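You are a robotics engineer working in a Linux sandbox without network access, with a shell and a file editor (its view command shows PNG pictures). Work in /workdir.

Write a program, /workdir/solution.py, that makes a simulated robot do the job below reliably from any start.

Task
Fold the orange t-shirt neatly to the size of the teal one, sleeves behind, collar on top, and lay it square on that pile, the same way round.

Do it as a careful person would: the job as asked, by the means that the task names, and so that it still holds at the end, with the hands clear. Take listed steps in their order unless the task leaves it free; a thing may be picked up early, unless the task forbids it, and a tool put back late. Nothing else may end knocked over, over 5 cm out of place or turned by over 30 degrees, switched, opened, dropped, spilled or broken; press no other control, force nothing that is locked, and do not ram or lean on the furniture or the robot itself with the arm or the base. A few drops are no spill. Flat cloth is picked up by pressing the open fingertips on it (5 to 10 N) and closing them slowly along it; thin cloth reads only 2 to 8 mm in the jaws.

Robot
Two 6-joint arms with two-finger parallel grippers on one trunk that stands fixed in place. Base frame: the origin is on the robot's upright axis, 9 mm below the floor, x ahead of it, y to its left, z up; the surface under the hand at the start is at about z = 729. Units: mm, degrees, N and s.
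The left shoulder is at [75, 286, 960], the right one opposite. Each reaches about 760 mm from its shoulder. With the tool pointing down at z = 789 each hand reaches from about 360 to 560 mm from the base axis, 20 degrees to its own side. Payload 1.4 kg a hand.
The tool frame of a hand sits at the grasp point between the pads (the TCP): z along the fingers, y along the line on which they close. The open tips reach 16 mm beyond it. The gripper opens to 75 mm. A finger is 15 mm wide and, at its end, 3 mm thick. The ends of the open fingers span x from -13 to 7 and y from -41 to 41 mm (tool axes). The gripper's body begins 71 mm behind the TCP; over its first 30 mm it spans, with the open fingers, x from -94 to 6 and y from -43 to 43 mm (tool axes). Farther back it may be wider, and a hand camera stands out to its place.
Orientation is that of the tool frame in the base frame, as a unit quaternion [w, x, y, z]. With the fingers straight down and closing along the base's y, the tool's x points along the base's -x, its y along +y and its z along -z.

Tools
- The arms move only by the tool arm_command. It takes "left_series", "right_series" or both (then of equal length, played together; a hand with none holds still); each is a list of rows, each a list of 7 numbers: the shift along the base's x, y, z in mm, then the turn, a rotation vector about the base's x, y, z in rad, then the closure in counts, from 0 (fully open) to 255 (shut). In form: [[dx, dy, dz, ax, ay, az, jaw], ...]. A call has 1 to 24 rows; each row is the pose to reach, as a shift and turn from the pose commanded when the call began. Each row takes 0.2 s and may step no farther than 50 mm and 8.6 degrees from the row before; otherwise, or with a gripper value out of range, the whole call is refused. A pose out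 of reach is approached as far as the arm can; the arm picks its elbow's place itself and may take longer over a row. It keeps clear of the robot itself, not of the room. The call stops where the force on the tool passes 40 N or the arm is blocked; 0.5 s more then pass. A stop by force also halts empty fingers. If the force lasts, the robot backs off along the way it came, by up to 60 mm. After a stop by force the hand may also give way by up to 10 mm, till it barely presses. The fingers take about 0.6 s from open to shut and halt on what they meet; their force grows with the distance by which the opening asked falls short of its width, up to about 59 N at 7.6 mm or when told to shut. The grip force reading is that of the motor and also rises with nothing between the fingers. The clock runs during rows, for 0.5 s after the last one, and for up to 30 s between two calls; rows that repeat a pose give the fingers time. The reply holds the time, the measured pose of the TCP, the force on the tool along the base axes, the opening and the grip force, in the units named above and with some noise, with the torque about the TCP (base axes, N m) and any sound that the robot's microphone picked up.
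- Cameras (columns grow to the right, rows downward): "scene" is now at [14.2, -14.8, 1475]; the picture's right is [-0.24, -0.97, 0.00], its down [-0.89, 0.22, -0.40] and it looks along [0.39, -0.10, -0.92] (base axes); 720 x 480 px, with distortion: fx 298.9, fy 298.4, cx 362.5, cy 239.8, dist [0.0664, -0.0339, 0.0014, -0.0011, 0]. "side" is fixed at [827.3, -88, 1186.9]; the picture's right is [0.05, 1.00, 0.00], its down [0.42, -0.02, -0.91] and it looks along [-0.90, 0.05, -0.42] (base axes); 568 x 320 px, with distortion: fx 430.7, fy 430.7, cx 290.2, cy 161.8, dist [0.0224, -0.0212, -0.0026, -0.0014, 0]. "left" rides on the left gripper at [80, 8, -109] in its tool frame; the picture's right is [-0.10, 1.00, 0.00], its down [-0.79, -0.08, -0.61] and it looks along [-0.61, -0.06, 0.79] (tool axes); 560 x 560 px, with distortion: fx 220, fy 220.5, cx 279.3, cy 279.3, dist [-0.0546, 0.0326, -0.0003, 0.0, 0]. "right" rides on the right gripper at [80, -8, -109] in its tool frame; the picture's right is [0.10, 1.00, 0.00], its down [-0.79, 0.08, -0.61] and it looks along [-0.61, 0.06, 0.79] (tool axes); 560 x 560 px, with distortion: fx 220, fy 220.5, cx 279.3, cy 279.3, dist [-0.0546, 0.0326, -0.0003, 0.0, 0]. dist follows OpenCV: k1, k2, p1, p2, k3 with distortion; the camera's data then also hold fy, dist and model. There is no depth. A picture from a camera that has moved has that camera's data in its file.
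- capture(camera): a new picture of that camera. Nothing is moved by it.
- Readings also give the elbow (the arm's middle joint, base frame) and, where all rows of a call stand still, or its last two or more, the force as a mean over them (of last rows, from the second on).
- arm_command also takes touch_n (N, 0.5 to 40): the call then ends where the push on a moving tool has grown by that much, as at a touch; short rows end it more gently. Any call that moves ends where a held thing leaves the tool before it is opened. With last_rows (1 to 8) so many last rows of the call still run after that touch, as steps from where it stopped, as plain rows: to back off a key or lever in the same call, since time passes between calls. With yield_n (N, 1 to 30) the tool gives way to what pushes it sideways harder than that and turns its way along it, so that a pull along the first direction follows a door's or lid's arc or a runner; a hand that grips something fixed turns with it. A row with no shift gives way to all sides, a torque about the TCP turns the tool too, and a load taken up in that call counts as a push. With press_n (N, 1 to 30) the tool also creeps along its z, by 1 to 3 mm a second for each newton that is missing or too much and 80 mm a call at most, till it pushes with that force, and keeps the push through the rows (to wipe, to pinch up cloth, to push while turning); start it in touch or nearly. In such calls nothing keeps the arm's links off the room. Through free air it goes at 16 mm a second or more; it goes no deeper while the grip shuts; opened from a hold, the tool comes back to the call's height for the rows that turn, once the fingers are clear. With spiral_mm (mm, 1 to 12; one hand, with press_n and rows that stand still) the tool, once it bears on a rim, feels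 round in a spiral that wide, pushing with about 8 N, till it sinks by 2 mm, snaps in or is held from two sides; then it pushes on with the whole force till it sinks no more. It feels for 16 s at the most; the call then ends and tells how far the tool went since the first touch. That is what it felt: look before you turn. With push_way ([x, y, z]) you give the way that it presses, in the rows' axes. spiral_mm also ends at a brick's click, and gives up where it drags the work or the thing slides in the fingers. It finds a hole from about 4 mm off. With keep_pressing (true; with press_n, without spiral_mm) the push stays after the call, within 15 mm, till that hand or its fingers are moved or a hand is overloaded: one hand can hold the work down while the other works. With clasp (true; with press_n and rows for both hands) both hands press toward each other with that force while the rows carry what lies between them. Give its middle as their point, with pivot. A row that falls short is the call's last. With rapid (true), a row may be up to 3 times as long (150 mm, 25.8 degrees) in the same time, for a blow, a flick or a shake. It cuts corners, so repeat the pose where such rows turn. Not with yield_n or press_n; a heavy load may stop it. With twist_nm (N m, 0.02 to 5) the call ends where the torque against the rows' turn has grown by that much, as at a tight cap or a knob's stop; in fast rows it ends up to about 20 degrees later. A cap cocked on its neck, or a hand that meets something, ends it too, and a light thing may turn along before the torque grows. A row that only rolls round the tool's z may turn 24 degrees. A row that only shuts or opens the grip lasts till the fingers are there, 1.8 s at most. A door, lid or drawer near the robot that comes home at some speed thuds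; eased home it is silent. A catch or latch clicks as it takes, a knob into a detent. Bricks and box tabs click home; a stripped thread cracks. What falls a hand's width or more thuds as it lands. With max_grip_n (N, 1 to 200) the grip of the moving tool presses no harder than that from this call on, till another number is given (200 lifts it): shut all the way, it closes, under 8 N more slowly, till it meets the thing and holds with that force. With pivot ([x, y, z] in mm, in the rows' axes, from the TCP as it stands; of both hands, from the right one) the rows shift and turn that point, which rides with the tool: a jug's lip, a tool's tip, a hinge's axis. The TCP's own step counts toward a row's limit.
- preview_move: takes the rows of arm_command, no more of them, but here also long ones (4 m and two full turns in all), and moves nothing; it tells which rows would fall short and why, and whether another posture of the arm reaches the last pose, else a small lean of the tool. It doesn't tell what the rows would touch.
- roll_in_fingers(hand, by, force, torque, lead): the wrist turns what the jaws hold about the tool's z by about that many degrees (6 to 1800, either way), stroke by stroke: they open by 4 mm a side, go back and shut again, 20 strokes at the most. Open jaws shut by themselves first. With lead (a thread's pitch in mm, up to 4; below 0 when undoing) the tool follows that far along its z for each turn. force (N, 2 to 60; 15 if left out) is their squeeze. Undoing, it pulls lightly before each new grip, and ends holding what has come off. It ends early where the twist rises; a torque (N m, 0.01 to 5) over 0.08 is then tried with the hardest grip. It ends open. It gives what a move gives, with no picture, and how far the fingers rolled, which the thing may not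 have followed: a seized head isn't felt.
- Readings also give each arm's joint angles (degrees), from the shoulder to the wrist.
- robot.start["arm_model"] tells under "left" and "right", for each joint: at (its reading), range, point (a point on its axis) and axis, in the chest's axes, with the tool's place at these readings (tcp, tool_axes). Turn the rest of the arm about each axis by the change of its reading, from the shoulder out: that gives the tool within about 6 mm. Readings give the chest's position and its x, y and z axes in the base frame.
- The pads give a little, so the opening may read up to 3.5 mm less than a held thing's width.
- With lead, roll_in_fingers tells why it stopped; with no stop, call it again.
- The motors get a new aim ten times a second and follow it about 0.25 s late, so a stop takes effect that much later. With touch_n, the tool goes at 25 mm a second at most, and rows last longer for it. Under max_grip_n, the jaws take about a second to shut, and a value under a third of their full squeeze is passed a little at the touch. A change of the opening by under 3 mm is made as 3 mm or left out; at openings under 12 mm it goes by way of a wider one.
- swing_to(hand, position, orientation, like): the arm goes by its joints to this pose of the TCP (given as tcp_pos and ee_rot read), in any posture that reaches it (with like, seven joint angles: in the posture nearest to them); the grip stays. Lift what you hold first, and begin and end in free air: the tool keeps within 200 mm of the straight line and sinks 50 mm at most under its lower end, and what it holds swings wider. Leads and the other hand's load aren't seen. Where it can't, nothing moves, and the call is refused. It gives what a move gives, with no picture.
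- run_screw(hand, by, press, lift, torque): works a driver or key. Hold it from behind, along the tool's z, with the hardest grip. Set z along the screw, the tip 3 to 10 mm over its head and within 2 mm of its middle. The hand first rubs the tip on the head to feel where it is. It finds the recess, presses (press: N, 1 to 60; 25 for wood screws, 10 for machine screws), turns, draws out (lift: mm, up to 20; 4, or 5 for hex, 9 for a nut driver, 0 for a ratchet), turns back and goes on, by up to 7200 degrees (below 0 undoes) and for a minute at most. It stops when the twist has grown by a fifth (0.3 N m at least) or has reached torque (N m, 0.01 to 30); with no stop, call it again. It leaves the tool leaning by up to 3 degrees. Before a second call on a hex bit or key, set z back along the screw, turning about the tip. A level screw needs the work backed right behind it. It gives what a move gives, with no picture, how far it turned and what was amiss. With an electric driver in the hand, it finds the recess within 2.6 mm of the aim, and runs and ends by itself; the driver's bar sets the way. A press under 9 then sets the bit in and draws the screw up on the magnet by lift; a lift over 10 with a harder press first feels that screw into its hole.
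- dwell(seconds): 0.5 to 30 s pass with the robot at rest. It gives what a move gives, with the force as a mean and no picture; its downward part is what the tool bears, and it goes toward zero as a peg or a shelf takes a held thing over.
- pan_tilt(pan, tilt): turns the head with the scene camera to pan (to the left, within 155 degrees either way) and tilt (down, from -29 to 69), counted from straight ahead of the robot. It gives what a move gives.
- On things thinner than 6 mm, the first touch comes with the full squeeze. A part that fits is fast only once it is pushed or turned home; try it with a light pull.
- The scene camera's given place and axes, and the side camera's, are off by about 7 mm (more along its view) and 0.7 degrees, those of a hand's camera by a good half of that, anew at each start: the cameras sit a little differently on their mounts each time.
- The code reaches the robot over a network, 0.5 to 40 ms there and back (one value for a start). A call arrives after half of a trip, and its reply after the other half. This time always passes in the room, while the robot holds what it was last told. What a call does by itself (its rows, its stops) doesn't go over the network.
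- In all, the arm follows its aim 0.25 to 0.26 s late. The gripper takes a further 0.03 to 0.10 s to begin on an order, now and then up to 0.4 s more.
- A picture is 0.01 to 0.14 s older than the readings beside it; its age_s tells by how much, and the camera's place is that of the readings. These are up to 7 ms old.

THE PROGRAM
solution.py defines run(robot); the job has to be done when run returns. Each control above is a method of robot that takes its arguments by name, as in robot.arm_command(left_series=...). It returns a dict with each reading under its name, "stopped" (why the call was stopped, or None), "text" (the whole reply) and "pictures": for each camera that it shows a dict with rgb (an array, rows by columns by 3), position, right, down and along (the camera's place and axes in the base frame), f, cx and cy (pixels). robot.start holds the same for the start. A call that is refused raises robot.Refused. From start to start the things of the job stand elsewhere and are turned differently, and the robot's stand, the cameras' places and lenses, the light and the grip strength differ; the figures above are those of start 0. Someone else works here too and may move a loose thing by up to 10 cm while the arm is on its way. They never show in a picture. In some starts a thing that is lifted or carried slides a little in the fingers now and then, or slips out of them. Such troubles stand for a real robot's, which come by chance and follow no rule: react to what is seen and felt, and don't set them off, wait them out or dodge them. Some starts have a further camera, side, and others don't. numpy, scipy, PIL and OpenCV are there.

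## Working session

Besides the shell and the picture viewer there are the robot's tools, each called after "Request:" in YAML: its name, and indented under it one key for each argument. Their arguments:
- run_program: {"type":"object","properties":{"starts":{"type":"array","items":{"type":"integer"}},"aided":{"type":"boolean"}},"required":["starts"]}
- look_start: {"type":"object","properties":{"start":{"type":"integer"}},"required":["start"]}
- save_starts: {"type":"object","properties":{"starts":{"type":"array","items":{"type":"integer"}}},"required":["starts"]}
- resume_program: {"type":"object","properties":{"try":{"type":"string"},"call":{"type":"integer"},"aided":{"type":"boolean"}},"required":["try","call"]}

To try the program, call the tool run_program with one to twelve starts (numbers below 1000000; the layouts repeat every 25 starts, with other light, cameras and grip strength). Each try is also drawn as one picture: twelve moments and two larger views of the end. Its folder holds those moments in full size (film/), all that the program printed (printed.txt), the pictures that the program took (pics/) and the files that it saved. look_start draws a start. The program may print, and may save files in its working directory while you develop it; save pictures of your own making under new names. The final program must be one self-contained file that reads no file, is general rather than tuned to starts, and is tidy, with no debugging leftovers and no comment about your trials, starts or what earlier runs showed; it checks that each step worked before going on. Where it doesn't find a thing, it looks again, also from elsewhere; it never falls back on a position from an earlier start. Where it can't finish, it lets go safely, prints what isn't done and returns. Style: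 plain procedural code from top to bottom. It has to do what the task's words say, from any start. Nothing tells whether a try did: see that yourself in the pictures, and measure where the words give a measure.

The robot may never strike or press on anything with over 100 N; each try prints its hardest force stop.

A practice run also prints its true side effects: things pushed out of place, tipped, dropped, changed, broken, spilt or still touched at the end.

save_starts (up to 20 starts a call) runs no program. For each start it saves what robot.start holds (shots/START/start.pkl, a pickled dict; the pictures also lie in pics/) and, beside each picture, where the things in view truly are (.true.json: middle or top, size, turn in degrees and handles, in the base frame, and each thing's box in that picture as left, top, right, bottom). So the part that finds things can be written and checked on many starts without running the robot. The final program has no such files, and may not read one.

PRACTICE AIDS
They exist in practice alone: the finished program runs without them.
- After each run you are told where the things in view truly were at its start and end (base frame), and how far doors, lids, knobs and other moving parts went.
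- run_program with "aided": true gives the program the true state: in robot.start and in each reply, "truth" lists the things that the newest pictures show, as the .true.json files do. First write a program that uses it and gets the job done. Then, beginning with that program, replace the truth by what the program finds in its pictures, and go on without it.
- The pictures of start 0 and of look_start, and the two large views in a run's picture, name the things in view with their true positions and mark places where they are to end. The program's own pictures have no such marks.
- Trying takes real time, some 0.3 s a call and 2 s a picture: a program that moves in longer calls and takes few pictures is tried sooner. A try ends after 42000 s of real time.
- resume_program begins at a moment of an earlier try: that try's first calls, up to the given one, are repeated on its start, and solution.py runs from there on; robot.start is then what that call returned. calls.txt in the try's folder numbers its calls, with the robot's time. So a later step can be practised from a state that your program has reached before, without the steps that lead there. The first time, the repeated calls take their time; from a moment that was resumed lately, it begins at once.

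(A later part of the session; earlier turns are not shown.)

```bash
cd /workdir/dev; cat d_steps.py; cat x_head.py x_y.py dbg.py build.sh
```

```text
# ---------------------------------------------------------------- getting to know the place

def search(job, find):
    """Looks for something, turning the head if it doesn't show straight ahead. Gives it and the picture."""
    for pan, tilt in [(0, 60), (-35, 60), (35, 60), (0, 45), (-70, 55), (70, 55)]:
        if job["head"] != (pan, tilt):
            job["reply"] = job["robot"].pan_tilt(pan=pan, tilt=tilt)
            job["head"] = (pan, tilt)
        picture = look(job)
        found = find(job, picture)
        if found is not None:
            break
    return found, picture


def feel_table(job, outline):
    """Finds the table's height by lowering a hand on a bare spot until it is held up."""
    spots = every(np.arange(320, 561, 20), np.arange(-500, 501, 20))
    room = np.minimum(free_room(job, spots), [-depth_in(outline, spot) for spot in spots])
    costs = np.array([abs(np.linalg.norm(spots - BASE[hand][:2], axis=-1) - 440) + 5 * over(100, room) for hand in HANDS])
    which, k = np.unravel_index(costs.argmin(), costs.shape)
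    hand, spot = HANDS[which], spots[k]
    rot = tool_rot(heading(spot - BASE[hand][:2]), 15)
    travel(job, {hand: stance_at(above(job, spot, 140), rot, 30)})
    play(job, {hand: [stance_at(above(job, spot, height), rot, 30) for height in (100, 65, 45, 36, 28, 20, 12)]})
    for start in range(4, -60, -16):
        play(job, {hand: [stance_at(above(job, spot, height), rot, 30) for height in (start, start - 8)]})
        reached = tip_of(measured(job, hand))[2]
        if job["reply"]["stopped"] or reached > tip_of(job["aim"][hand])[2] + 12:
            job["table_z"] = reached - 5
            break
    let_go(job, [hand])


def calibrate_camera(job, outline):
    """Finds how the scene camera sits on its mount by showing it the fingertips over the table."""
    sightings = []
    for x, y, yaw in [(400, 580, 35), (340, 350, 10), (570, 290, 0), (490, 110, 0), (310, 130, 0)]:
        places = {hand: np.array([x, SIDE[hand] * y]) for hand in HANDS}
        rots = {hand: tool_rot(SIDE[hand] * yaw, np.interp(x, [400, 570], [0, 15])) for hand in HANDS}
        high = {hand: stance_at(above(job, places[hand], 145), rots[hand], 75) for hand in HANDS}
        travel(job, high)
        picture = look(job)
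        sightings += [find_fingertip(picture, *measured(job, hand), -SIDE[hand]) for hand in HANDS]
        low = {hand: stance_at(above(job, places[hand], 70), rots[hand], 75)
               for hand in HANDS if depth_in(outline, places[hand]) < -70}
        if low:
            play(job, {hand: line(high[hand], low[hand], 3) for hand in low})
            picture = look(job)
            sightings += [find_fingertip(picture, *measured(job, hand), -SIDE[hand]) for hand in low]
            travel(job, high)
    park(job)
    tips, pixels, scores = map(np.array, zip(*sightings))
    weights = np.clip(scores - 0.5, 0, 1)[:, None]

    def misses(fix):
        return np.r_[(weights * (project(corrected(picture, fix), tips) - pixels)).ravel(),
                     fix / [6, 6, 10, 0.6, 0.6, 0.6]]

    job["camera_fix"] = least_squares(misses, np.zeros(6), loss="soft_l1").x


def survey(job):
    """Finds the pile, the table and its height. Gives what is missing, or None."""
    for calibrated in (False, True):
        job["pile"], picture = search(job, find_pile)
        if job["pile"] is None:
            return "the pile of folded shirts was not found"
        job["table"] = find_table(job, picture)
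        if not calibrated:
            outline, _ = search(job, find_shirt)
            if outline is None:
                return "the orange t-shirt was not found"
            feel_table(job, outline)
            calibrate_camera(job, outline)
    return None


# ---------------------------------------------------------------- spreading the shirt out

def turned_grips(grips, direction):
    """The grips' orientations once the line from the second grip to the first has this heading."""
    (first, _), (second, _) = grips.values()
    return {hand: turned(UP, direction - heading(first - second)) @ rot for hand, (_, rot) in grips.items()}


def lift_taut(job, grips, height):
    """Lifts two grips over the table and draws them apart until the cloth is taut. Gives their span, or None."""
    left, right = (grips[hand][0] for hand in HANDS)
    span = np.linalg.norm(left - right) - 15
    poses = every(np.arange(400, 561, 20), np.arange(-120, 121, 20), np.arange(-20, 21, 5))
    edge = sum(over(60 + outside_box(placed([u, 0], poses), job["table"], TABLE_SIZE)) for u in (-220, 0, 220))
    pose = poses[np.argmin(edge + np.linalg.norm((poses - [460, 0, 0]) * [1, 1, 4], axis=-1) ** 2 / 150)]
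    raised = {hand: [(above(job, place, rise), rot) for rise in (60, 160)] for hand, (place, rot) in grips.items()}
    rots = turned_grips({hand: grips[hand] for hand in HANDS}, pose[2] + 90)
    for hand in HANDS:
        raised[hand].append((above(job, placed([SIDE[hand] * span / 2, 0], pose), height), rots[hand]))
    holding = carry(job, raised, [35, 55, 70])
    while holding and span < 600:
        reached = np.linalg.norm(tip_of(measured(job, "left")) - tip_of(measured(job, "right")))
        if span - reached > 22:
            return reached - 0.35 * (span - reached)
        span += 40
        holding = follow(job, pose, {hand: [(SIDE[hand] * span / 2, 0, height)] for hand in HANDS}, rots, [40])
    return None


def trail_out(job, hand):
    """Lifts the shirt by one hand and lays it down drawn out, so that each hand can reach an end."""
    route = [(0, 330, 560), (0, 400, 500), (0, 40, 70), (0, 0, 15)]
    cost = route_cost(job, {hand: route}) + 2 * ground_cost(job, every([-50, 50], [0, 150, 300, 450]))
    pose = LAY_POSES[np.argmin(cost + pinch_cost(LAY_POSES[:, :2], placed([0, 430], LAY_POSES)))]
    tip, rot = tip_of(job["aim"][hand]), tool_rot(heading(pose[:2] - BASE[hand][:2]), 15)
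    rise = (*local(tip[:2], pose), max(200, tip[2] - job["table_z"]))
    follow(job, pose, {hand: [rise] + route}, {hand: rot}, [50, 70, 30, 55, 25])
    let_go(job, [hand])


def set_down(job):
    """After a slip or a stop: lays down what is still held and parks the arms."""
    holding = [hand for hand in HANDS if holds(job, hand)][:1]
    idle = [hand for hand in HANDS if hand not in holding]
    if not holding:
        let_go(job, [hand for hand in HANDS if job["aim"][hand][2] == 0] or HANDS)
        return
    let_go(job, idle)
    trail_out(job, holding[0])


def drag_routes(hands, span, drop, run):
    """Routes on which cloth that hangs down by drop is laid flat behind the hands; the first is on the left."""
    profile = [(run, drop + 45), (run - 10, drop), (60, 55), (30, 18), (0, 12)]
    return {hand: [(side * span / 2, v, height) for v, height in profile] for hand, side in zip(hands, (1, -1))}


def hanging_length(job):
    """How far the shirt hangs down from the hands, as the scene camera sees it."""
    picture = look(job)
    left, right = (tip_of(measured(job, hand)) for hand in HANDS)
    drops = np.arange(0.0, 500, 5)
    sheet = np.linspace(left, right, 60) - drops[:, None, None] * UP
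    pixels = project(picture, sheet).astype(np.float32)
    cloth = is_orange(cv2.remap(picture["rgb"], pixels[..., 0], pixels[..., 1], cv2.INTER_LINEAR).astype(float))
    return np.clip(drops[cloth.sum(1) > 2].max(initial=0) + 20, 320, 460)


def spread_by_corners(job, outline):
    """Shakes the shirt out by two far-apart corners, other than the two it was last laid down by."""
    spots = [(corner + job["bite"] * inward, heading(inward)) for corner, inward in find_corners(outline)]
    spots = [spot for spot in spots if outside_box(spot[0], job["table"], TABLE_SIZE) < -15]

    def worth(pair):
        repeated = all(any(np.linalg.norm(spot[0] - place) < 70 for place in job["laid_by"]) for spot in pair)
        return np.linalg.norm(pair[0][0] - pair[1][0]) - 300 * repeated

    pairs = sorted(itertools.combinations(spots, 2), key=worth, reverse=True)
    pairs = [pair for pair in pairs if worth(pair) > max(150, 0.75 * worth(pairs[0]))]
    grips = next(filter(None, (grips_for(job, pair, 0.3) for pair in pairs)), None)
    if grips is None:
        return draw_nearer(job, outline)
    if not pinch(job, grips, 34, outline):
        return False
    span = lift_taut(job, grips, 480)
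    if span is None:
        set_down(job)
        return False
    drop = hanging_length(job)
    choices = []
    for hands, run in itertools.product(itertools.permutations(grips), (drop - 60, drop + 10)):
        routes = drag_routes(hands, span, drop, run)
        ends = [placed([u, min(run + 30, drop)], LAY_POSES) for u in (150, -150)]
        cost = (route_cost(job, routes) + 3 * ground_cost(job, every([-160, 0, 160], [0, run / 2, run]))
                + pinch_cost(*ends) + 2 * (drop - run))
        choices.append((cost.min(), LAY_POSES[cost.argmin()], routes))
    return lay_down(job, grips, *min(choices, key=lambda choice: choice[0])[1:], [60, 20, 50, 30, 20])


def lay_down(job, grips, pose, routes, steps):
    """Follows two routes, the first of which is on the pose's left, and lets go."""
    rots = turned_grips({hand: grips[hand] for hand in routes}, pose[2] + 90)
    if not follow(job, pose, routes, rots, steps):
        set_down(job)
        return False
    job["laid_by"] = [placed(route[-1], pose) for route in routes.values()]
    let_go(job, HANDS)
    return True


def draw_nearer(job, outline):
    """Takes the outermost bit of the shirt that one hand can reach and trails it out between the arms."""
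    middle = outline.mean(0)
    for edge in sorted(outline[::8], key=lambda place: -np.linalg.norm(place - middle)):
        inward = unit(middle - edge)
        place = edge + job["bite"] * inward
        grips = free_room(job, place) > 15 and grips_for(job, [(place, heading(inward))], 0.3)
        if grips:
            if not pinch(job, grips, 34, outline):
                return False
            job["laid_by"] = []
            trail_out(job, *grips)
            return True
    return False


# ---------------------------------------------------------------- folding

FOLD_AT_HEM, FOLD_AT_SHOULDER = 84.0, 105.0  # the first fold's distance from the middle line
SWING = [(245, 190), (205, 135)]


def strip_routes(hands, side, span, swing=SWING):
    """Routes of the hands at shoulder and hem that lay the far side down and the middle back over it."""
    profiles = np.array([[(out + turn - 350, 410), (out + turn - 350, 355), (out - 20, turn + 15), (out, turn),
                          (min(out - 30, 190), top), (40, 35), (0, 12)]
                         for (out, turn), top in zip(swing, (150, 110))], float)
    halves = np.sqrt(span ** 2 - ((profiles[0] - profiles[1]) ** 2).sum(-1)) / 2
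    routes = [(hand, np.c_[end * side * halves, profile]) for hand, end, profile in zip(hands, (1, -1), profiles)]
    return dict(routes[::side])


def plan_strip(job, hands, side, span):
    """The cost and pose of the best place to fold the sides, from which a hand can go on to the pile."""
    cost = (route_cost(job, strip_routes(hands, side, span))
            + 6 * ground_cost(job, every([-215, -105, 0, 105, 215], [0, 95, 190])))
    middles, collars = placed([0, 90], LAY_POSES), LAY_POSES[:, 2] + side * 90
    cost += np.min([transfer_cost(job, hand, turn, middles, collars) for hand in HANDS for turn in (90, -90)], 0)
    return cost.min(), LAY_POSES[cost.argmin()]


def collar_routes(hands, side, span):
    """Routes of the hands at the hem's left and right that lay the shirt's top down, its neck at the origin."""
    profile = [(0, 483), (-8, 438), (-215, 235), (-255, 225)]
    middle = side * (FOLD_AT_HEM - span / 2)
    return {hand: [(middle + end * span / 2, v, height) for v, height in profile] for hand, end in zip(hands, (1, -1))}


def plan_collar(job, hands, side):
    """The cost and pose of the best place for the neck, if the hand on this side is to keep its hold."""
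    keeper, other = hands[::side]
    places = {keeper: placed([side * 130, -270], LAY_POSES), other: placed([side * FOLD_AT_SHOULDER, -30], LAY_POSES)}
    cost = (route_cost(job, collar_routes(hands, side, 220)) + 4 * ground_cost(job, every([-150, 0, 150], [0, -120]))
            + 2 * reach_cost(other, places[other]) + crossing_cost(places["left"], places["right"]))
    return cost.min(), LAY_POSES[cost.argmin()]


def take_by_fold_line(job, outline, hem, corners):
    """Gets hold of both ends of the line on which one side folds. Gives the grips and the side, or None."""
    across = unit(corners[0] - corners[1])
    choices = []
    for hands, side in itertools.product(itertools.permutations(HANDS), (1, -1)):
        insets = [SHIRT_WIDTH / 2 - FOLD_AT_HEM, job["bite"] + 8][::side]
        us = local(corners - np.outer(np.multiply(insets, [1, -1]), across), hem)[:, 0]
        spots = {hand: (placed([u, edge_along(outline, hem, u, False) + job["bite"]], hem), hem[2] + 90)
                 for hand, u in zip(hands, us)}
        cost, grips = choose_grips(job, spots, 2.0)
        if cost < 260:
            lay, pose = plan_collar(job, hands, side)
            choices.append((cost + lay + plan_strip(job, hands[::-side], side, 390)[0], grips, side, pose))
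    if not choices:
        draw_nearer(job, outline)
        return None
    _, grips, side, pose = min(choices, key=lambda choice: choice[0])
    keeper, other = tuple(grips)[::side]
    if not pinch(job, grips, 32, outline):
        return None
    span = lift_taut(job, grips, 500)
    rots = turned_grips(grips, pose[2] + 90)
    if span is None or not follow(job, pose, collar_routes(grips, side, span), rots, [50, 15, 45, 25]):
        set_down(job)
        return None
    let_go(job, [other])
    rest = (side * 130, -270, 130)
    follow(job, pose, {keeper: [rest]}, rots, [40])
    for bite in (12, 18, 24):
        picture = look(job)
        outline = find_shirt(job, picture)
        neck = np.r_[job["robot"].truth["orange t-shirt"]["neck"][:2], pose[2]]
        print("STEP neck", pose, side, local(neck[:2], pose))
        u = side * FOLD_AT_SHOULDER
        cost, grip = choose_grips(job, {other: (placed([u, min(-5, edge_along(outline, neck, u, True)) - bite], neck), neck[2] + 90)}, 2.0)
        if cost < 260 and pinch(job, grip, 32, outline):
            return {**grip, keeper: (placed(rest, pose), rots[keeper])}, side
    set_down(job)
    return None


def transfer_cost(job, hand, turn, middles, collars):
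    """A penalty for taking a strip from these places to the pile with the hand turned so from its collar."""
    cost = 2 * over(np.linalg.norm(middles - BASE[hand][:2], axis=-1), 450) + reach_cost(hand, middles)
    near, far = placed([[0, -100], [0, 110]], job["pile"])
    for place, collar in ((middles, collars), (near, job["pile"][2]), (far, job["pile"][2])):
        cost = cost + 8 * over(abs(wrap(collar + turn - heading(place - BASE[hand][:2]))), 100)
    return cost + reach_cost(hand, near, 60) + reach_cost(hand, far, 290)


def measure_strip(outline, collar):
    """The pose of the strip's collar end, and its widths over the part that will be on top."""
    pose = np.r_[outline.mean(0), collar]
    levels = np.arange(-215.0, -39, 25)
    for _ in range(2):
        pose[:2] = placed([0, local(outline, pose)[:, 1].max()], pose)
        slope, offset = np.polyfit(levels, sides_at(outline, pose, levels).mean(1), 1)
        pose = np.r_[placed([offset, 0], pose), pose[2] + np.degrees(np.arctan(slope))]
    return pose, np.ptp(sides_at(outline, pose, levels), axis=1)


HALF_GAP = 60


def fold_onto_pile(job, outline, strip):
    """Lifts the strip by its middle, which folds it in half, and lays it on the pile with the hem beneath."""
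    middle = placed([0, -PILE_SIZE[1]], strip)
    hand, turn = min(itertools.product(HANDS, (90, -90)), key=lambda pair: transfer_cost(job, *pair, middle, strip[2]))
    cost = (strain(job, hand, above(job, middle, 0), GRIP_ROTS) + strain(job, hand, above(job, middle, 50), GRIP_ROTS)
            + 2 * abs(wrap(GRIP_YAWS - strip[2] - turn)) + abs(GRIP_LEANS))
    rot = GRIP_ROTS[cost.argmin()]
    if not pinch(job, {hand: (middle, rot)}, HALF_GAP, outline):
        return False
    square = turned(UP, job["pile"][2] - strip[2]) @ rot
    waypoints = [(above(job, middle, height), rot) for height in (120, 320)]
    for v, height in [(125, 275), (125, 245), (95, 200), (-70, 45), (-100, 22)]:
        place = np.maximum(placed([0, v], job["pile"]), [165 + (height - 22) * 0.8 * (height < 100), -np.inf])
        waypoints.append((above(job, place, PILE_HEIGHT + height), square))
    if not carry(job, {hand: waypoints}, [30, 35, 35, 6, 25, 30, 20]) or not holds(job, hand):
        set_down(job)
        return False
    let_go(job, [hand], 45)
    return True

def begin(robot):
    job = {"robot": robot, "reply": robot.start, "adrift": set(), "camera_fix": np.zeros(6), "head": None,
           "table_z": 729.0, "laid_by": [], "bite": 12.0}
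    job["aim"] = {hand: (*measured(job, hand), 75) for hand in HANDS}
    park(job)
    print(survey(job), job["table_z"], job["pile"], job["table"], job["camera_fix"])
    job['rng']=np.random.default_rng(int(job['table_z']*1000))
    return job

def snap(job,*cams):
    for c in cams:
        if c in job['robot'].start['pictures']: job['robot'].capture(camera=c)

def get_hold(job):
    for _ in range(5):
        outline, picture = search(job, find_shirt); print('STEP')
        hem=find_hem(outline)
        if not hem:
            done=spread_by_corners(job, outline)
        else:
            done=take_by_fold_line(job,outline,*hem)
            if done: return done
        job["bite"] = 12.0 if done else min(job["bite"] + 5, 27)

_hm=has_moved
def has_moved(job,outline):
    snap(job,*[h for h in HANDS if job['aim'][h][0][2]<job['table_z']+200 and job['aim'][h][2]>0]); print('HOVER')
    r=_hm(job,outline)
    if r: print('MOVED?')
    return False

SW={'a':[(245,190),(205,135)],'b':[(290,150),(250,110)],'c':[(320,110),(280,80)],'d':[(290,190),(230,135)],'e':[(320,150),(240,110)]}
def run(robot):
    job=begin(robot); hold=get_hold(job)
    if not hold: return
    grips,side=hold
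    span=lift_taut(job,grips,420)
    if span is None: return
    _,pose=plan_strip(job,tuple(grips),side,span)
    pose=np.r_[placed([0,-25],pose),pose[2]]
    for k,name in enumerate(job['rng'].permutation(list(SW))):
        routes=strip_routes(tuple(grips),side,span,SW[name])
        rots=turned_grips({h:grips[h] for h in routes},pose[2]+90)
        if k: carry(job,{h:[(tip_of(job['aim'][h])+[-40,0,400],job['aim'][h][1])] for h in HANDS},[60])
        part=lambda a,b:{h:r[a:b] for h,r in routes.items()}
        follow(job,pose,part(0,1),rots,[40])
        if k==0: snap(job,'side','left','right'); print('HANG')
        follow(job,pose,part(1,4),rots,[14,30,20])
        snap(job,'scene','side',tuple(grips)[1]); print('TURN',name)
        ok=follow(job,pose,part(4,7),rots,[25,30,20])
        look(job); print('STEP',name,pose,side)
        if not ok: break
    let_go(job,HANDS)
    outline, picture = search(job, find_shirt)
    strip, widths = measure_strip(find_shirt(job, picture, 12), pose[2]+side*90)
    print("STEP strip", strip, widths)
    fold_onto_pile(job, outline, strip)
    outline = local(find_shirt(job, look(job), PILE_HEIGHT + 18), job["pile"])
    print("STEP end", job['pile'], outline.min(0), outline.max(0)); snap(job,'side')

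import time as _time
class _Spy:
    def __init__(s,r): s.r=r; s.start=r.start; s.Refused=r.Refused; s.truth={t['name']:t for t in r.start.get('truth') or []}; s.n=0
    def __getattr__(s,name):
        def call(**k):
            t=_time.time(); s.n+=1; r=getattr(s.r,name)(**k)
            for x in r.get('truth') or []: s.truth[x['name']]=x
            if name=='capture':
                o=s.truth.get('orange t-shirt'); print('#%d capture'%s.n,k['camera'],(o['own_corners'],o['neck'],o['lies_open'],o['top_z']) if o else '')
            elif 'left_tcp_pos' in r:
                hs=[h for h in HANDS if h+'_series' in k or k.get('hand')==h]
                extra=[l[:230] for l in r['text'].split('\n') if not l.startswith(('left_','right_','chest','head','clock','left joints','right joints','stops so far'))]
                print('#%d t%.1f %s n%d'%(s.n,r['clock'],name[:5],len(k.get(hs[0]+'_series',[])) if hs else 0),*['| %s %s F%s w%.1f'%(h[0],np.round(r[h+'_tcp_pos']).astype(int),np.round(r[h+'_wrist_force']).astype(int),r[h+'_grip_width']) for h in hs],*(['!!']+extra if extra else []))
            return r
        return call
def _wrap(name,show):
    f=globals()[name]
    def g(*a,**k):
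        if show is None: print('>>',name)
        r=f(*a,**k)
        if show: print('<<',name,show(a,r))
        return r
    globals()[name]=g
for _n in ['spread_by_corners','take_by_fold_line','draw_nearer','set_down','fold_sides','fold_onto_pile']:
    if _n in globals(): _wrap(_n,None)
_wrap('pinch',lambda a,r:' '.join(['%s %s yaw%.0f lean%.0f'%(h[0],p.round(),heading(R[:,1])-90,np.degrees(np.arcsin(-R[2,0]))) for h,(p,R) in a[1].items()]+[str(r)]))
_wrap('lift_taut',lambda a,r:r and round(r)); _wrap('hanging_length',lambda a,r:r); _wrap('has_moved',lambda a,r:r)
_wrap('lay_down',lambda a,r:'%s %s run %.0f %s'%(a[2],list(a[3])[0],list(a[3].values())[0][0][1],r))
_run=run
def run(robot):
    import sys, traceback
    np.set_printoptions(precision=2,suppress=True,linewidth=200)
    out=sys.stdout; sys.stdout=open('log.txt','w',buffering=1)
    try: _run(_Spy(robot))
    except Exception:
        traceback.print_exc(file=sys.stdout); print(traceback.format_exc()[-200:],file=out)
    finally: sys.stdout.close(); sys.stdout=out
#!/bin/bash
cd /workdir/dev; cat [a-d]_*.py "$@" dbg.py > ../solution.py; python3 -c "import sys; sys.path.insert(0,'/workdir'); sys.dont_write_bytecode=True; import solution"
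```

```bash
cd /workdir/dev; cat S.py v8.py v9.py edit.py fake.py lay.py v7.py; ls ../runs | tail -30; python3 v8.py 018; nproc; free -g
```

```text
import glob,pickle,json,sys
from common import montage,save,loadpic
for f in sorted(glob.glob('/workdir/dev/[a-d]_*.py')): exec(compile(open(f).read(),f,'exec'))
np.set_printoptions(precision=1,suppress=True,linewidth=200)
def surveys():
    for d in sorted(glob.glob('/workdir/runs/015_*'),key=lambda d:int(d.split('start')[1])):
        s=pickle.load(open(d+'/survey.pkl','rb')); s['n']=int(d.split('start')[1]); s['T']={t['name']:t for t in s['truth']}
        s['table']=s['T']['orange t-shirt']['own_corners'][2][2]-1; s['p']=corrected(s['pic'],s['fix']); yield s
def upright(im,sc=1): return cv2.resize(np.ascontiguousarray(im.transpose(1,0,2)[::-1,::-1]).clip(0,255).astype(np.uint8),None,fx=sc,fy=sc,interpolation=cv2.INTER_AREA)
def cells(P): return np.round((np.asarray(P)-CORNER)/CELL).astype(np.int32)
def label(im,t): cv2.putText(im,str(t),(3,14),0,0.5,(255,255,0),3); cv2.putText(im,str(t),(3,14),0,0.5,(0,0,0),1); return im
import os
if os.path.exists('/workdir/tmp/m.png'): os.remove('/workdir/tmp/m.png')
import re
def runs(prefix):
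    """parse logs: job (fix, table_z, pile, table), list of captures with the log lines following"""
    for d in sorted(glob.glob(f'/workdir/runs/{prefix}*'),key=lambda d:(d.split('_start')[0],int(d.split('start')[1]))):
        if not os.path.exists(d+'/log.txt'): continue
        fs=[f for f in sorted(glob.glob(d+'/pics/*.png')) if not os.path.basename(f).startswith('000')]
        caps=[]; job={'n':int(d.split('start')[1]),'dir':d,'caps':caps,'camera_fix':np.zeros(6),'table_z':725.}
        for l in open(d+'/log.txt'):
            l=l.rstrip()
            if re.match(r'#\d+ capture',l):
                t=l.split(' ',3)[3] if len(l.split(' ',3))>3 else ''
                caps.append({'f':fs[len(caps)] if len(caps)<len(fs) else None,'truth':eval(t) if t.strip() else None,'lines':[],'call':int(l.split()[0][1:])})
            elif l.startswith(('None ','SURVEY ')):
                v=[float(x) for x in re.findall(r'-?\d+\.?\d*',l)]
                job.update(table_z=v[0],pile=np.array(v[1:4]),table=np.array(v[4:7]),camera_fix=np.array(v[7:13]))
            elif caps: caps[-1]['lines'].append(l)
        job['steps']=[c for c in caps if any(l.startswith('STEP') for l in c['lines'])]
        yield job
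def pic(job,c): return corrected(loadpic(c['f']),job['camera_fix']) if 'scene' in c['f'] else loadpic(c['f'])
def plan(p,pose,half,res,z):
    u=np.arange(half[0],-half[0],-res); v=np.arange(half[1],-half[1],-res)
    return resample(p,placed(np.dstack(np.meshgrid(u,v)),pose),z).clip(0,255).astype(np.uint8)
def box(pose,size): return placed(np.array([[1,1],[1,-1],[-1,-1],[-1,1]])*np.array(size)/2,pose)
def draw_layout(j,n,polys=(),res=5):
    im=np.full((int(1000/res),int(1500/res),3),255,np.uint8); px=lambda P:np.round(np.stack([750-np.asarray(P)[...,1],950-np.asarray(P)[...,0]],-1)/res).astype(np.int32)
    cv2.fillPoly(im,[px(box(j['table'],TABLE_SIZE))],(215,215,215)); cv2.fillPoly(im,[px(placed(FOLDED_SHAPE,j['pile']))],(40,190,180))
    cv2.polylines(im,[px(box([-50,0,0],(840,400)))],True,(0,0,0))
    for h in HANDS: cv2.circle(im,px(BASE[h][:2]).tolist(),int(620/res),(140,140,255))
    for P,c in polys: cv2.polylines(im,[px(P)],True,c,1,cv2.LINE_AA)
    return label(im,n)
def nums(l): return np.array([float(x) for x in re.findall(r'-?\d+\.?\d*',l[l.index('['):])])
def tag(c,t):
    for l in c['lines']:
        if l.startswith(t): return l
from S import *
cols=[]
for j in runs(sys.argv[1]):
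    z=np.zeros((1,1,3),np.uint8); col=[z,z,z]
    for c in j['steps']:
        if tag(c,'STEP neck'):
            pose=nums(tag(c,'STEP'))[:3]; col[0]=label(plan(pic(j,c),np.r_[placed([0,-110],pose),pose[2]],(250,200),1.7,j['table_z']+6),j['n'])
        if tag(c,'STEP strip'):
            pose=nums(tag(c,'STEP'))[:3]; col[1]=plan(pic(j,c),np.r_[placed([0,-215],pose),pose[2]-90],(250,150),1.7,j['table_z']+12)
        if tag(c,'STEP end'):
            pose=nums(tag(c,'STEP'))[:3]; im=plan(pic(j,c),pose,(180,150),1.28,j['table_z']+60); r=lambda v:tuple((np.array(v)/1.28).astype(int).tolist())
            cv2.rectangle(im,r((180-92,150-111)),r((180+92,150+111)),(0,0,255)); col[2]=im
    cols.append(col)
out=[]
for k in range(0,len(cols),5): out+=[(cols[k:k+5]+[[z]*3]*5)[i][r] for r in range(3) for i in range(5)]
save('m.png',montage(out,5))
from S import *
rows=[]
for j in runs(sys.argv[1]):
    if j['n'] not in eval(sys.argv[2]): continue
    D={}
    for c in j['steps']:
        l=tag(c,'STEP')
        if re.match(r'STEP \w \[',l):
            pose=nums(l)[:3]; D[l[5]]=label(plan(pic(j,c),np.r_[placed([0,100],pose),pose[2]+180],(250,170),1.7,j['table_z']+12),'%d %s'%(j['n'],l[5]))
    rows+=[D[k] for k in sorted(D)]
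save('m.png',montage(rows,5))
import re,glob
def replace_def(name,new):
    """replace a top-level function in whichever part holds it"""
    for f in sorted(glob.glob('/workdir/dev/[a-d]_*.py')):
        s=open(f).read(); m=re.search(r'^def %s\(.*?(?=^\S|\Z)'%name,s,re.S|re.M)
        if m:
            new=new.strip('\n'); tail='\n\n\n' if m.end()<len(s) else '\n'
            open(f,'w').write(s[:m.start()]+(new+tail if new else '')+s[m.end():]); return
    raise KeyError(name)
def sub(old,new):
    hits=[f for f in sorted(glob.glob('/workdir/dev/[a-d]_*.py')) for _ in range(open(f).read().count(old))]
    assert len(hits)==1,(len(hits),old)
    s=open(hits[0]).read(); open(hits[0],'w').write(s.replace(old,new))
"""dry run: kinematic fake robot, replays pictures"""
import sys,pickle,glob,os,time; sys.path.insert(0,'/workdir'); sys.dont_write_bytecode=True
import numpy as np, solution as s
from common import loadpic
from scipy.spatial.transform import Rotation
fs=sorted(glob.glob('/workdir/runs/014_start25/pics/*scene.png'))
class R:
    class Refused(Exception): pass
    def __init__(r):
        r.p={h:(np.array([270,s.SIDE[h]*120,980.]),s.tool_rot(0),75) for h in s.HANDS}; r.t=0; r.k=0; r.pics=[pickle.load(open('/workdir/runs/015_start0/survey.pkl','rb'))['pic']]+[loadpic(fs[i]) for i in (8,9,10,12)]; r.start=r.rep()
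    def rep(r):
        d={'text':'clock','stopped':None,'clock':r.t}
        a,b=r.p['left'][0],r.p['right'][0]; ex=max(0,np.linalg.norm(a-b)-[450,300,390,999,999][r.k])*(r.p['left'][2]==0 and r.p['right'][2]==0)
        for h,(p,Rm,g) in r.p.items():
            x,y,z,w=Rotation.from_matrix(Rm).as_quat(); p=p-s.SIDE[h]*s.unit(a-b)*ex/2
            d.update({h+'_tcp_pos':[p[0],p[1],max(p[2],745)],h+'_ee_rot':[w,x,y,z],h+'_grip_width':max(g,2),h+'_wrist_force':[0,0,0]})
        return d
    def arm_command(r,rapid=False,**k):
        op=False
        for h in s.HANDS:
            if h+'_series' in k:
                rows=np.array(k[h+'_series']); p,Rm,g=r.p[h]; Rs=Rotation.from_rotvec(rows[:,3:6]).as_matrix()@Rm
                m=s.joint_room(h,p+rows[:,:3],Rs).min()
                if m<0: print('LIMIT',h,m)
                r.p[h]=(p+rows[-1,:3],Rs[-1],75*(1-rows[-1,6]/255)); op|=g==0 and r.p[h][2]>0
        r.k=min(4,r.k+op); r.t+=.5+.2*len(rows); return r.rep()
    def swing_to(r,**k): return r.rep()
    def pan_tilt(r,**k): return r.rep()
    def dwell(r,**k): return r.rep()
    def capture(r,camera): return {'pictures':{camera:r.pics[r.k]}}
s.calibrate_camera=lambda *a:None
os.chdir('/workdir/tmp'); t=time.time(); s.run(R()); print('cpu',time.time()-t)
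from S import *
from common import start
L={}
for s in surveys():
    j={'table_z':s['table']}; j['pile']=find_pile(j,s['p']); j['table']=find_table(j,s['p']); L[s['n']]=j
for j in list(runs('016'))+list(runs('017')): L[j['n']]={k:j[k] for k in('table_z','pile','table')}
for n in range(25):
    if n not in L:
        p=start(n)['pictures']['scene']; p={k:np.array(v) if isinstance(v,list) else v for k,v in p.items()}; j={'table_z':721.}; j['pile']=find_pile(j,p)
        if j['pile'] is None:
            from common import truth
            t=truth(n).get('folded teal t-shirt')
            if not t: continue
            j['pile']=np.r_[t['centre'][:2],t['yaw']+90]
        j['table']=find_table(j,p); L[n]=j
pickle.dump(L,open('layouts.pkl','wb'))
from S import *
L=pickle.load(open('layouts.pkl','rb')); ims=[]
for n in sorted(L):
    if n in (6,10,14): continue
    j=L[n]; ch=[]
    for side in (1,-1):
        c1,p1=plan_collar(j,HANDS,side); c2,p2=plan_strip(j,HANDS[::-side],side,390); ch.append((c1+c2,c1,c2,side,p1,p2))
    ch.sort(key=lambda c:c[0]); _,c1,c2,side,p1,p2=ch[0]
    top=placed(mirrored([(50,0),(190,-60),(190,-150),(150,-200)]),p1)
    st=placed([(-side*200,0),(side*200,0),(side*230,90),(side*200,180),(-side*200,180)],p2)
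    ims.append(draw_layout(j,'%d s%d %.0f %.0f (%.0f)'%(n,side,c1,c2,ch[1][0]),[(top,(255,120,0)),(st,(200,0,0)),(st[:2]+3,(0,0,255))]))
save('m.png',montage(ims,5))
016_start0
016_start1
016_start15
016_start16
016_start17
016_start19
016_start2
016_start3
016_start4
016_start5
016_start7
016_start9
017_start0
017_start12
017_start18
017_start21
017_start22
017_start23
017_start3
017_start7
018_start0
018_start10
018_start12
018_start14
018_start2
018_start20
018_start22
018_start3
018_start4
018_start6
2
               total        used        free      shared  buff/cache   available
Mem:               3           0           3           0           0           3
Swap:              0           0           0
```

View /workdir/tmp/m.png

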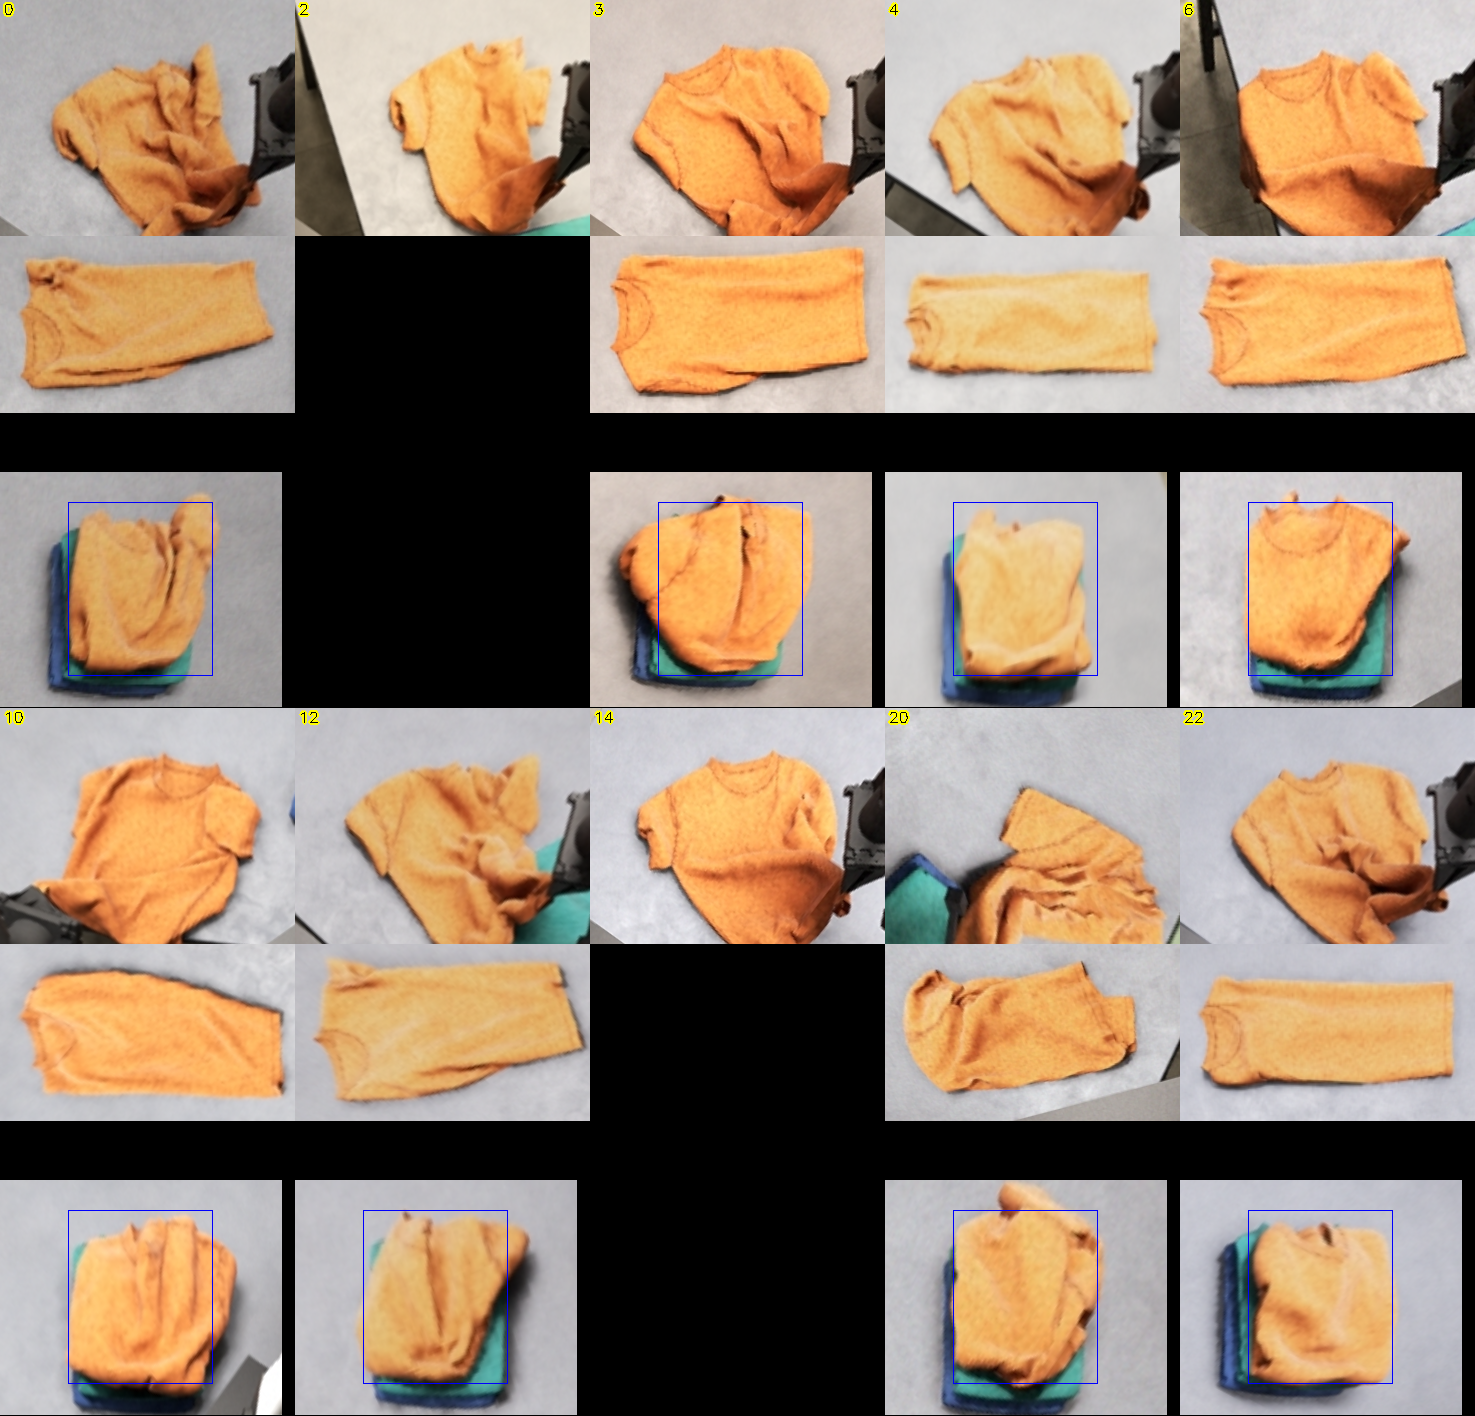

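View /workdir/start0/pics/000_scene.png

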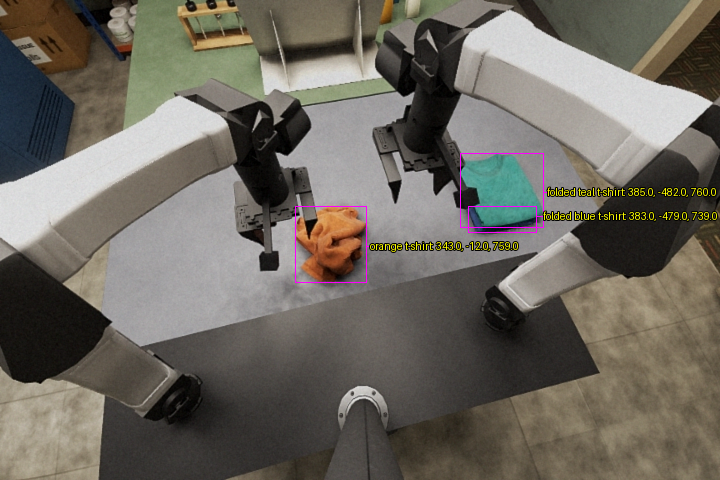

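```bash
cd /workdir/runs; for n in 3 22; do grep -n -E "STEP|^None|<< pinch" -B1 018_start$n/log.txt | cut -c1-170 | tail -32; tail -22 018_start$n/calls.txt | cut -c1-80; done; ls 018_start3 018_start3/pics | head -70
```

```text
81-#68 t84.0 arm_c n1 | l [374  18 741] F[-1  1  7] w2.5 | r [ 390 -179  740] F[-1  0  7] w3.1
82:<< pinch l [374.  25.] yaw5 lean0 r [ 390. -182.] yaw5 lean0 True
--
92-#77 capture scene ([[334.0, 11.0, 742.0], [418.0, -93.0, 801.0], [576.0, 35.0, 724.0], [367.0, 178.0, 724.0]], [504.0, 226.0, 725.0], 0.56, 864.0)
93:STEP neck [560. 180.  35.] -1 [ 69.8  -19.49]
--
101-#83 t106.5 arm_c n1 | l [552 124 741] F[-3  2  7] w3.1
102:<< pinch l [550. 130.] yaw35 lean10 True
--
120-#98 capture scene ([[416.0, -188.0, 724.0], [516.0, -207.0, 724.0], [423.0, 132.0, 725.0], [423.0, 92.0, 724.0]], [465.0, 210.0, 725.0], 0.58, 754.0)
121:STEP d [ 545.  -20. -180.] -1
--
130-#106 capture scene ([[460.0, -198.0, 727.0], [511.0, -209.0, 724.0], [419.0, 138.0, 734.0], [496.0, 98.0, 724.0]], [466.0, 209.0, 725.0], 0.51, 749.0)
131:STEP c [ 545.  -20. -180.] -1
--
140-#114 capture scene ([[440.0, -203.0, 724.0], [513.0, -209.0, 724.0], [419.0, 138.0, 733.0], [494.0, 105.0, 724.0]], [466.0, 208.0, 725.0], 0.53, 749.0)
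141:STEP b [ 545.  -20. -180.] -1
--
150-#122 capture scene ([[481.0, -192.0, 724.0], [517.0, -208.0, 724.0], [418.0, 136.0, 730.0], [492.0, 111.0, 724.0]], [465.0, 207.0, 725.0], 0.5, 753.0)
151:STEP a [ 545.  -20. -180.] -1
--
160-#130 capture scene ([[430.0, -193.0, 724.0], [518.0, -207.0, 724.0], [417.0, 140.0, 725.0], [412.0, 99.0, 724.0]], [465.0, 209.0, 725.0], 0.59, 748.0)
161:STEP e [ 545.  -20. -180.] -1
--
165-#134 capture scene ([[429.0, -193.0, 724.0], [518.0, -207.0, 724.0], [417.0, 139.0, 724.0], [413.0, 99.0, 724.0]], [463.0, 210.0, 725.0], 0.59, 750.0)
166:STEP strip [ 445.38  219.68 -271.57] [222.3  230.3  234.3  234.3  234.24 234.19 234.19 230.13]
--
175-#140 t182.6 arm_c n1 | r [440   5 743] F[4 2 8] w4.0
176:<< pinch r [439.  -2.] yaw0 lean0 True
--
182-#146 capture scene ([[438.0, -289.0, 766.0], [464.0, -363.0, 766.0], [546.0, -342.0, 742.0], [399.0, -266.0, 744.0]], [506.0, -339.0, 784.0], 0.28, 816.0)
183:STEP end [ 420.67 -387.86   27.82] [-103.62 -107.57] [145.38 119.32]
126 164.3 s capture
127 164.3 s capture
128 164.3 s capture
129 168.2 s arm_command
130 168.2 s capture
131 170.2 s arm_command
132 171.8 s arm_command
133 174.5 s arm_command
134 174.6 s capture
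135 177.5 s arm_command
136 177.5 s capture
137 177.5 s capture
138 178.8 s arm_command
139 180.3 s arm_command
140 182.6 s arm_command
141 188.1 s arm_command
142 191.8 s arm_command
143 193.6 s arm_command
144 194.9 s arm_command
145 196.3 s arm_command
146 196.3 s capture
147 196.3 s capture
80-#67 t83.8 arm_c n1 | l [394   8 740] F[0 1 8] w2.9 | r [ 424 -191  738] F[-3 -1  8] w4.6
81:<< pinch l [394.  16.] yaw10 lean0 r [ 424. -194.] yaw10 lean0 True
--
91-#76 capture scene ([[374.0, -59.0, 722.0], [410.0, -110.0, 815.0], [553.0, -5.0, 722.0], [383.0, 173.0, 725.0]], [518.0, 191.0, 722.0], 0.52, 862.0)
92:STEP neck [560. 180.  35.] -1 [ 33.1 -28.1]
--
100-#82 t107.9 arm_c n1 | l [571  87 740] F[-5  3  9] w2.6
101:<< pinch l [564.  95.] yaw35 lean20 True
--
120-#98 capture scene ([[443.0, -226.0, 722.0], [478.0, -226.0, 723.0], [406.0, 117.0, 732.0], [439.0, 56.0, 722.0]], [428.0, 175.0, 722.0], 0.5, 760.0)
121:STEP d [ 525.  -40. -180.] -1
--
130-#106 capture scene ([[479.0, -224.0, 722.0], [479.0, -230.0, 728.0], [403.0, 119.0, 728.0], [475.0, 53.0, 722.0]], [432.0, 183.0, 722.0], 0.45, 752.0)
131:STEP a [ 525.  -40. -180.] -1
--
140-#114 capture scene ([[467.0, -235.0, 722.0], [478.0, -228.0, 725.0], [403.0, 121.0, 727.0], [482.0, 42.0, 722.0]], [431.0, 185.0, 722.0], 0.46, 747.0)
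141:STEP c [ 525.  -40. -180.] -1
--
150-#122 capture scene ([[466.0, -232.0, 722.0], [479.0, -229.0, 722.0], [402.0, 121.0, 729.0], [476.0, 48.0, 722.0]], [432.0, 185.0, 722.0], 0.46, 749.0)
151:STEP b [ 525.  -40. -180.] -1
--
160-#130 capture scene ([[471.0, -230.0, 722.0], [480.0, -229.0, 727.0], [400.0, 117.0, 732.0], [462.0, 48.0, 722.0]], [427.0, 182.0, 722.0], 0.47, 756.0)
161:STEP e [ 525.  -40. -180.] -1
--
165-#134 capture scene ([[471.0, -229.0, 722.0], [480.0, -227.0, 726.0], [400.0, 117.0, 731.0], [462.0, 48.0, 722.0]], [426.0, 183.0, 722.0], 0.48, 754.0)
166:STEP strip [ 438.38  190.54 -267.04] [166.6  168.4  170.6  168.6  168.6  173.97 176.28 182.58]
--
175-#140 t186.3 arm_c n1 | r [452 -24 740] F[-4 -2  8] w4.3
176:<< pinch r [450. -31.] yaw5 lean0 True
--
182-#146 capture scene ([[518.0, -386.0, 787.0], [565.0, -433.0, 770.0], [519.0, -363.0, 797.0], [520.0, -413.0, 788.0]], [567.0, -374.0, 776.0], 0.25, 815.0)
183:STEP end [ 493.44 -417.17   28.5 ] [ -93.6 -113.3] [89.   93.96]
126 168.2 s capture
127 168.2 s capture
128 168.2 s capture
129 172.2 s arm_command
130 172.2 s capture
131 174.0 s arm_command
132 175.6 s arm_command
133 178.3 s arm_command
134 178.4 s capture
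135 181.1 s arm_command
136 181.2 s capture
137 181.2 s capture
138 182.5 s arm_command
139 184.0 s arm_command
140 186.3 s arm_command
141 191.9 s arm_command
142 195.6 s arm_command
143 197.5 s arm_command
144 198.9 s arm_command
145 200.4 s arm_command
146 200.4 s capture
147 200.6 s capture
018_start3:
calls.txt
film
film.png
log.txt
pics
printed.txt
solution.py

018_start3/pics:
000_left.json
000_left.png
000_right.json
000_right.png
000_scene.json
000_scene.png
000_side.json
000_side.png
003_scene.json
003_scene.png
004_scene.json
004_scene.png
015_scene.json
015_scene.png
017_scene.json
017_scene.png
020_scene.json
020_scene.png
022_scene.json
022_scene.png
025_scene.json
025_scene.png
027_scene.json
027_scene.png
030_scene.json
030_scene.png
032_scene.json
032_scene.png
035_scene.json
035_scene.png
037_scene.json
037_scene.png
040_scene.json
040_scene.png
041_scene.json
041_scene.png
043_left.json
043_left.png
044_right.json
044_right.png
045_scene.json
045_scene.png
061_scene.json
061_scene.png
067_scene.json
067_scene.png
069_left.json
069_left.png
070_right.json
070_right.png
071_scene.json
071_scene.png
086_scene.json
086_scene.png
088_left.json
088_left.png
089_scene.json
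089_scene.png
101_side.json
101_side.png
```

```bash
cd /workdir/dev; python3 v9.py 018 "[3,22,4]"
```

```text
(no output)
```

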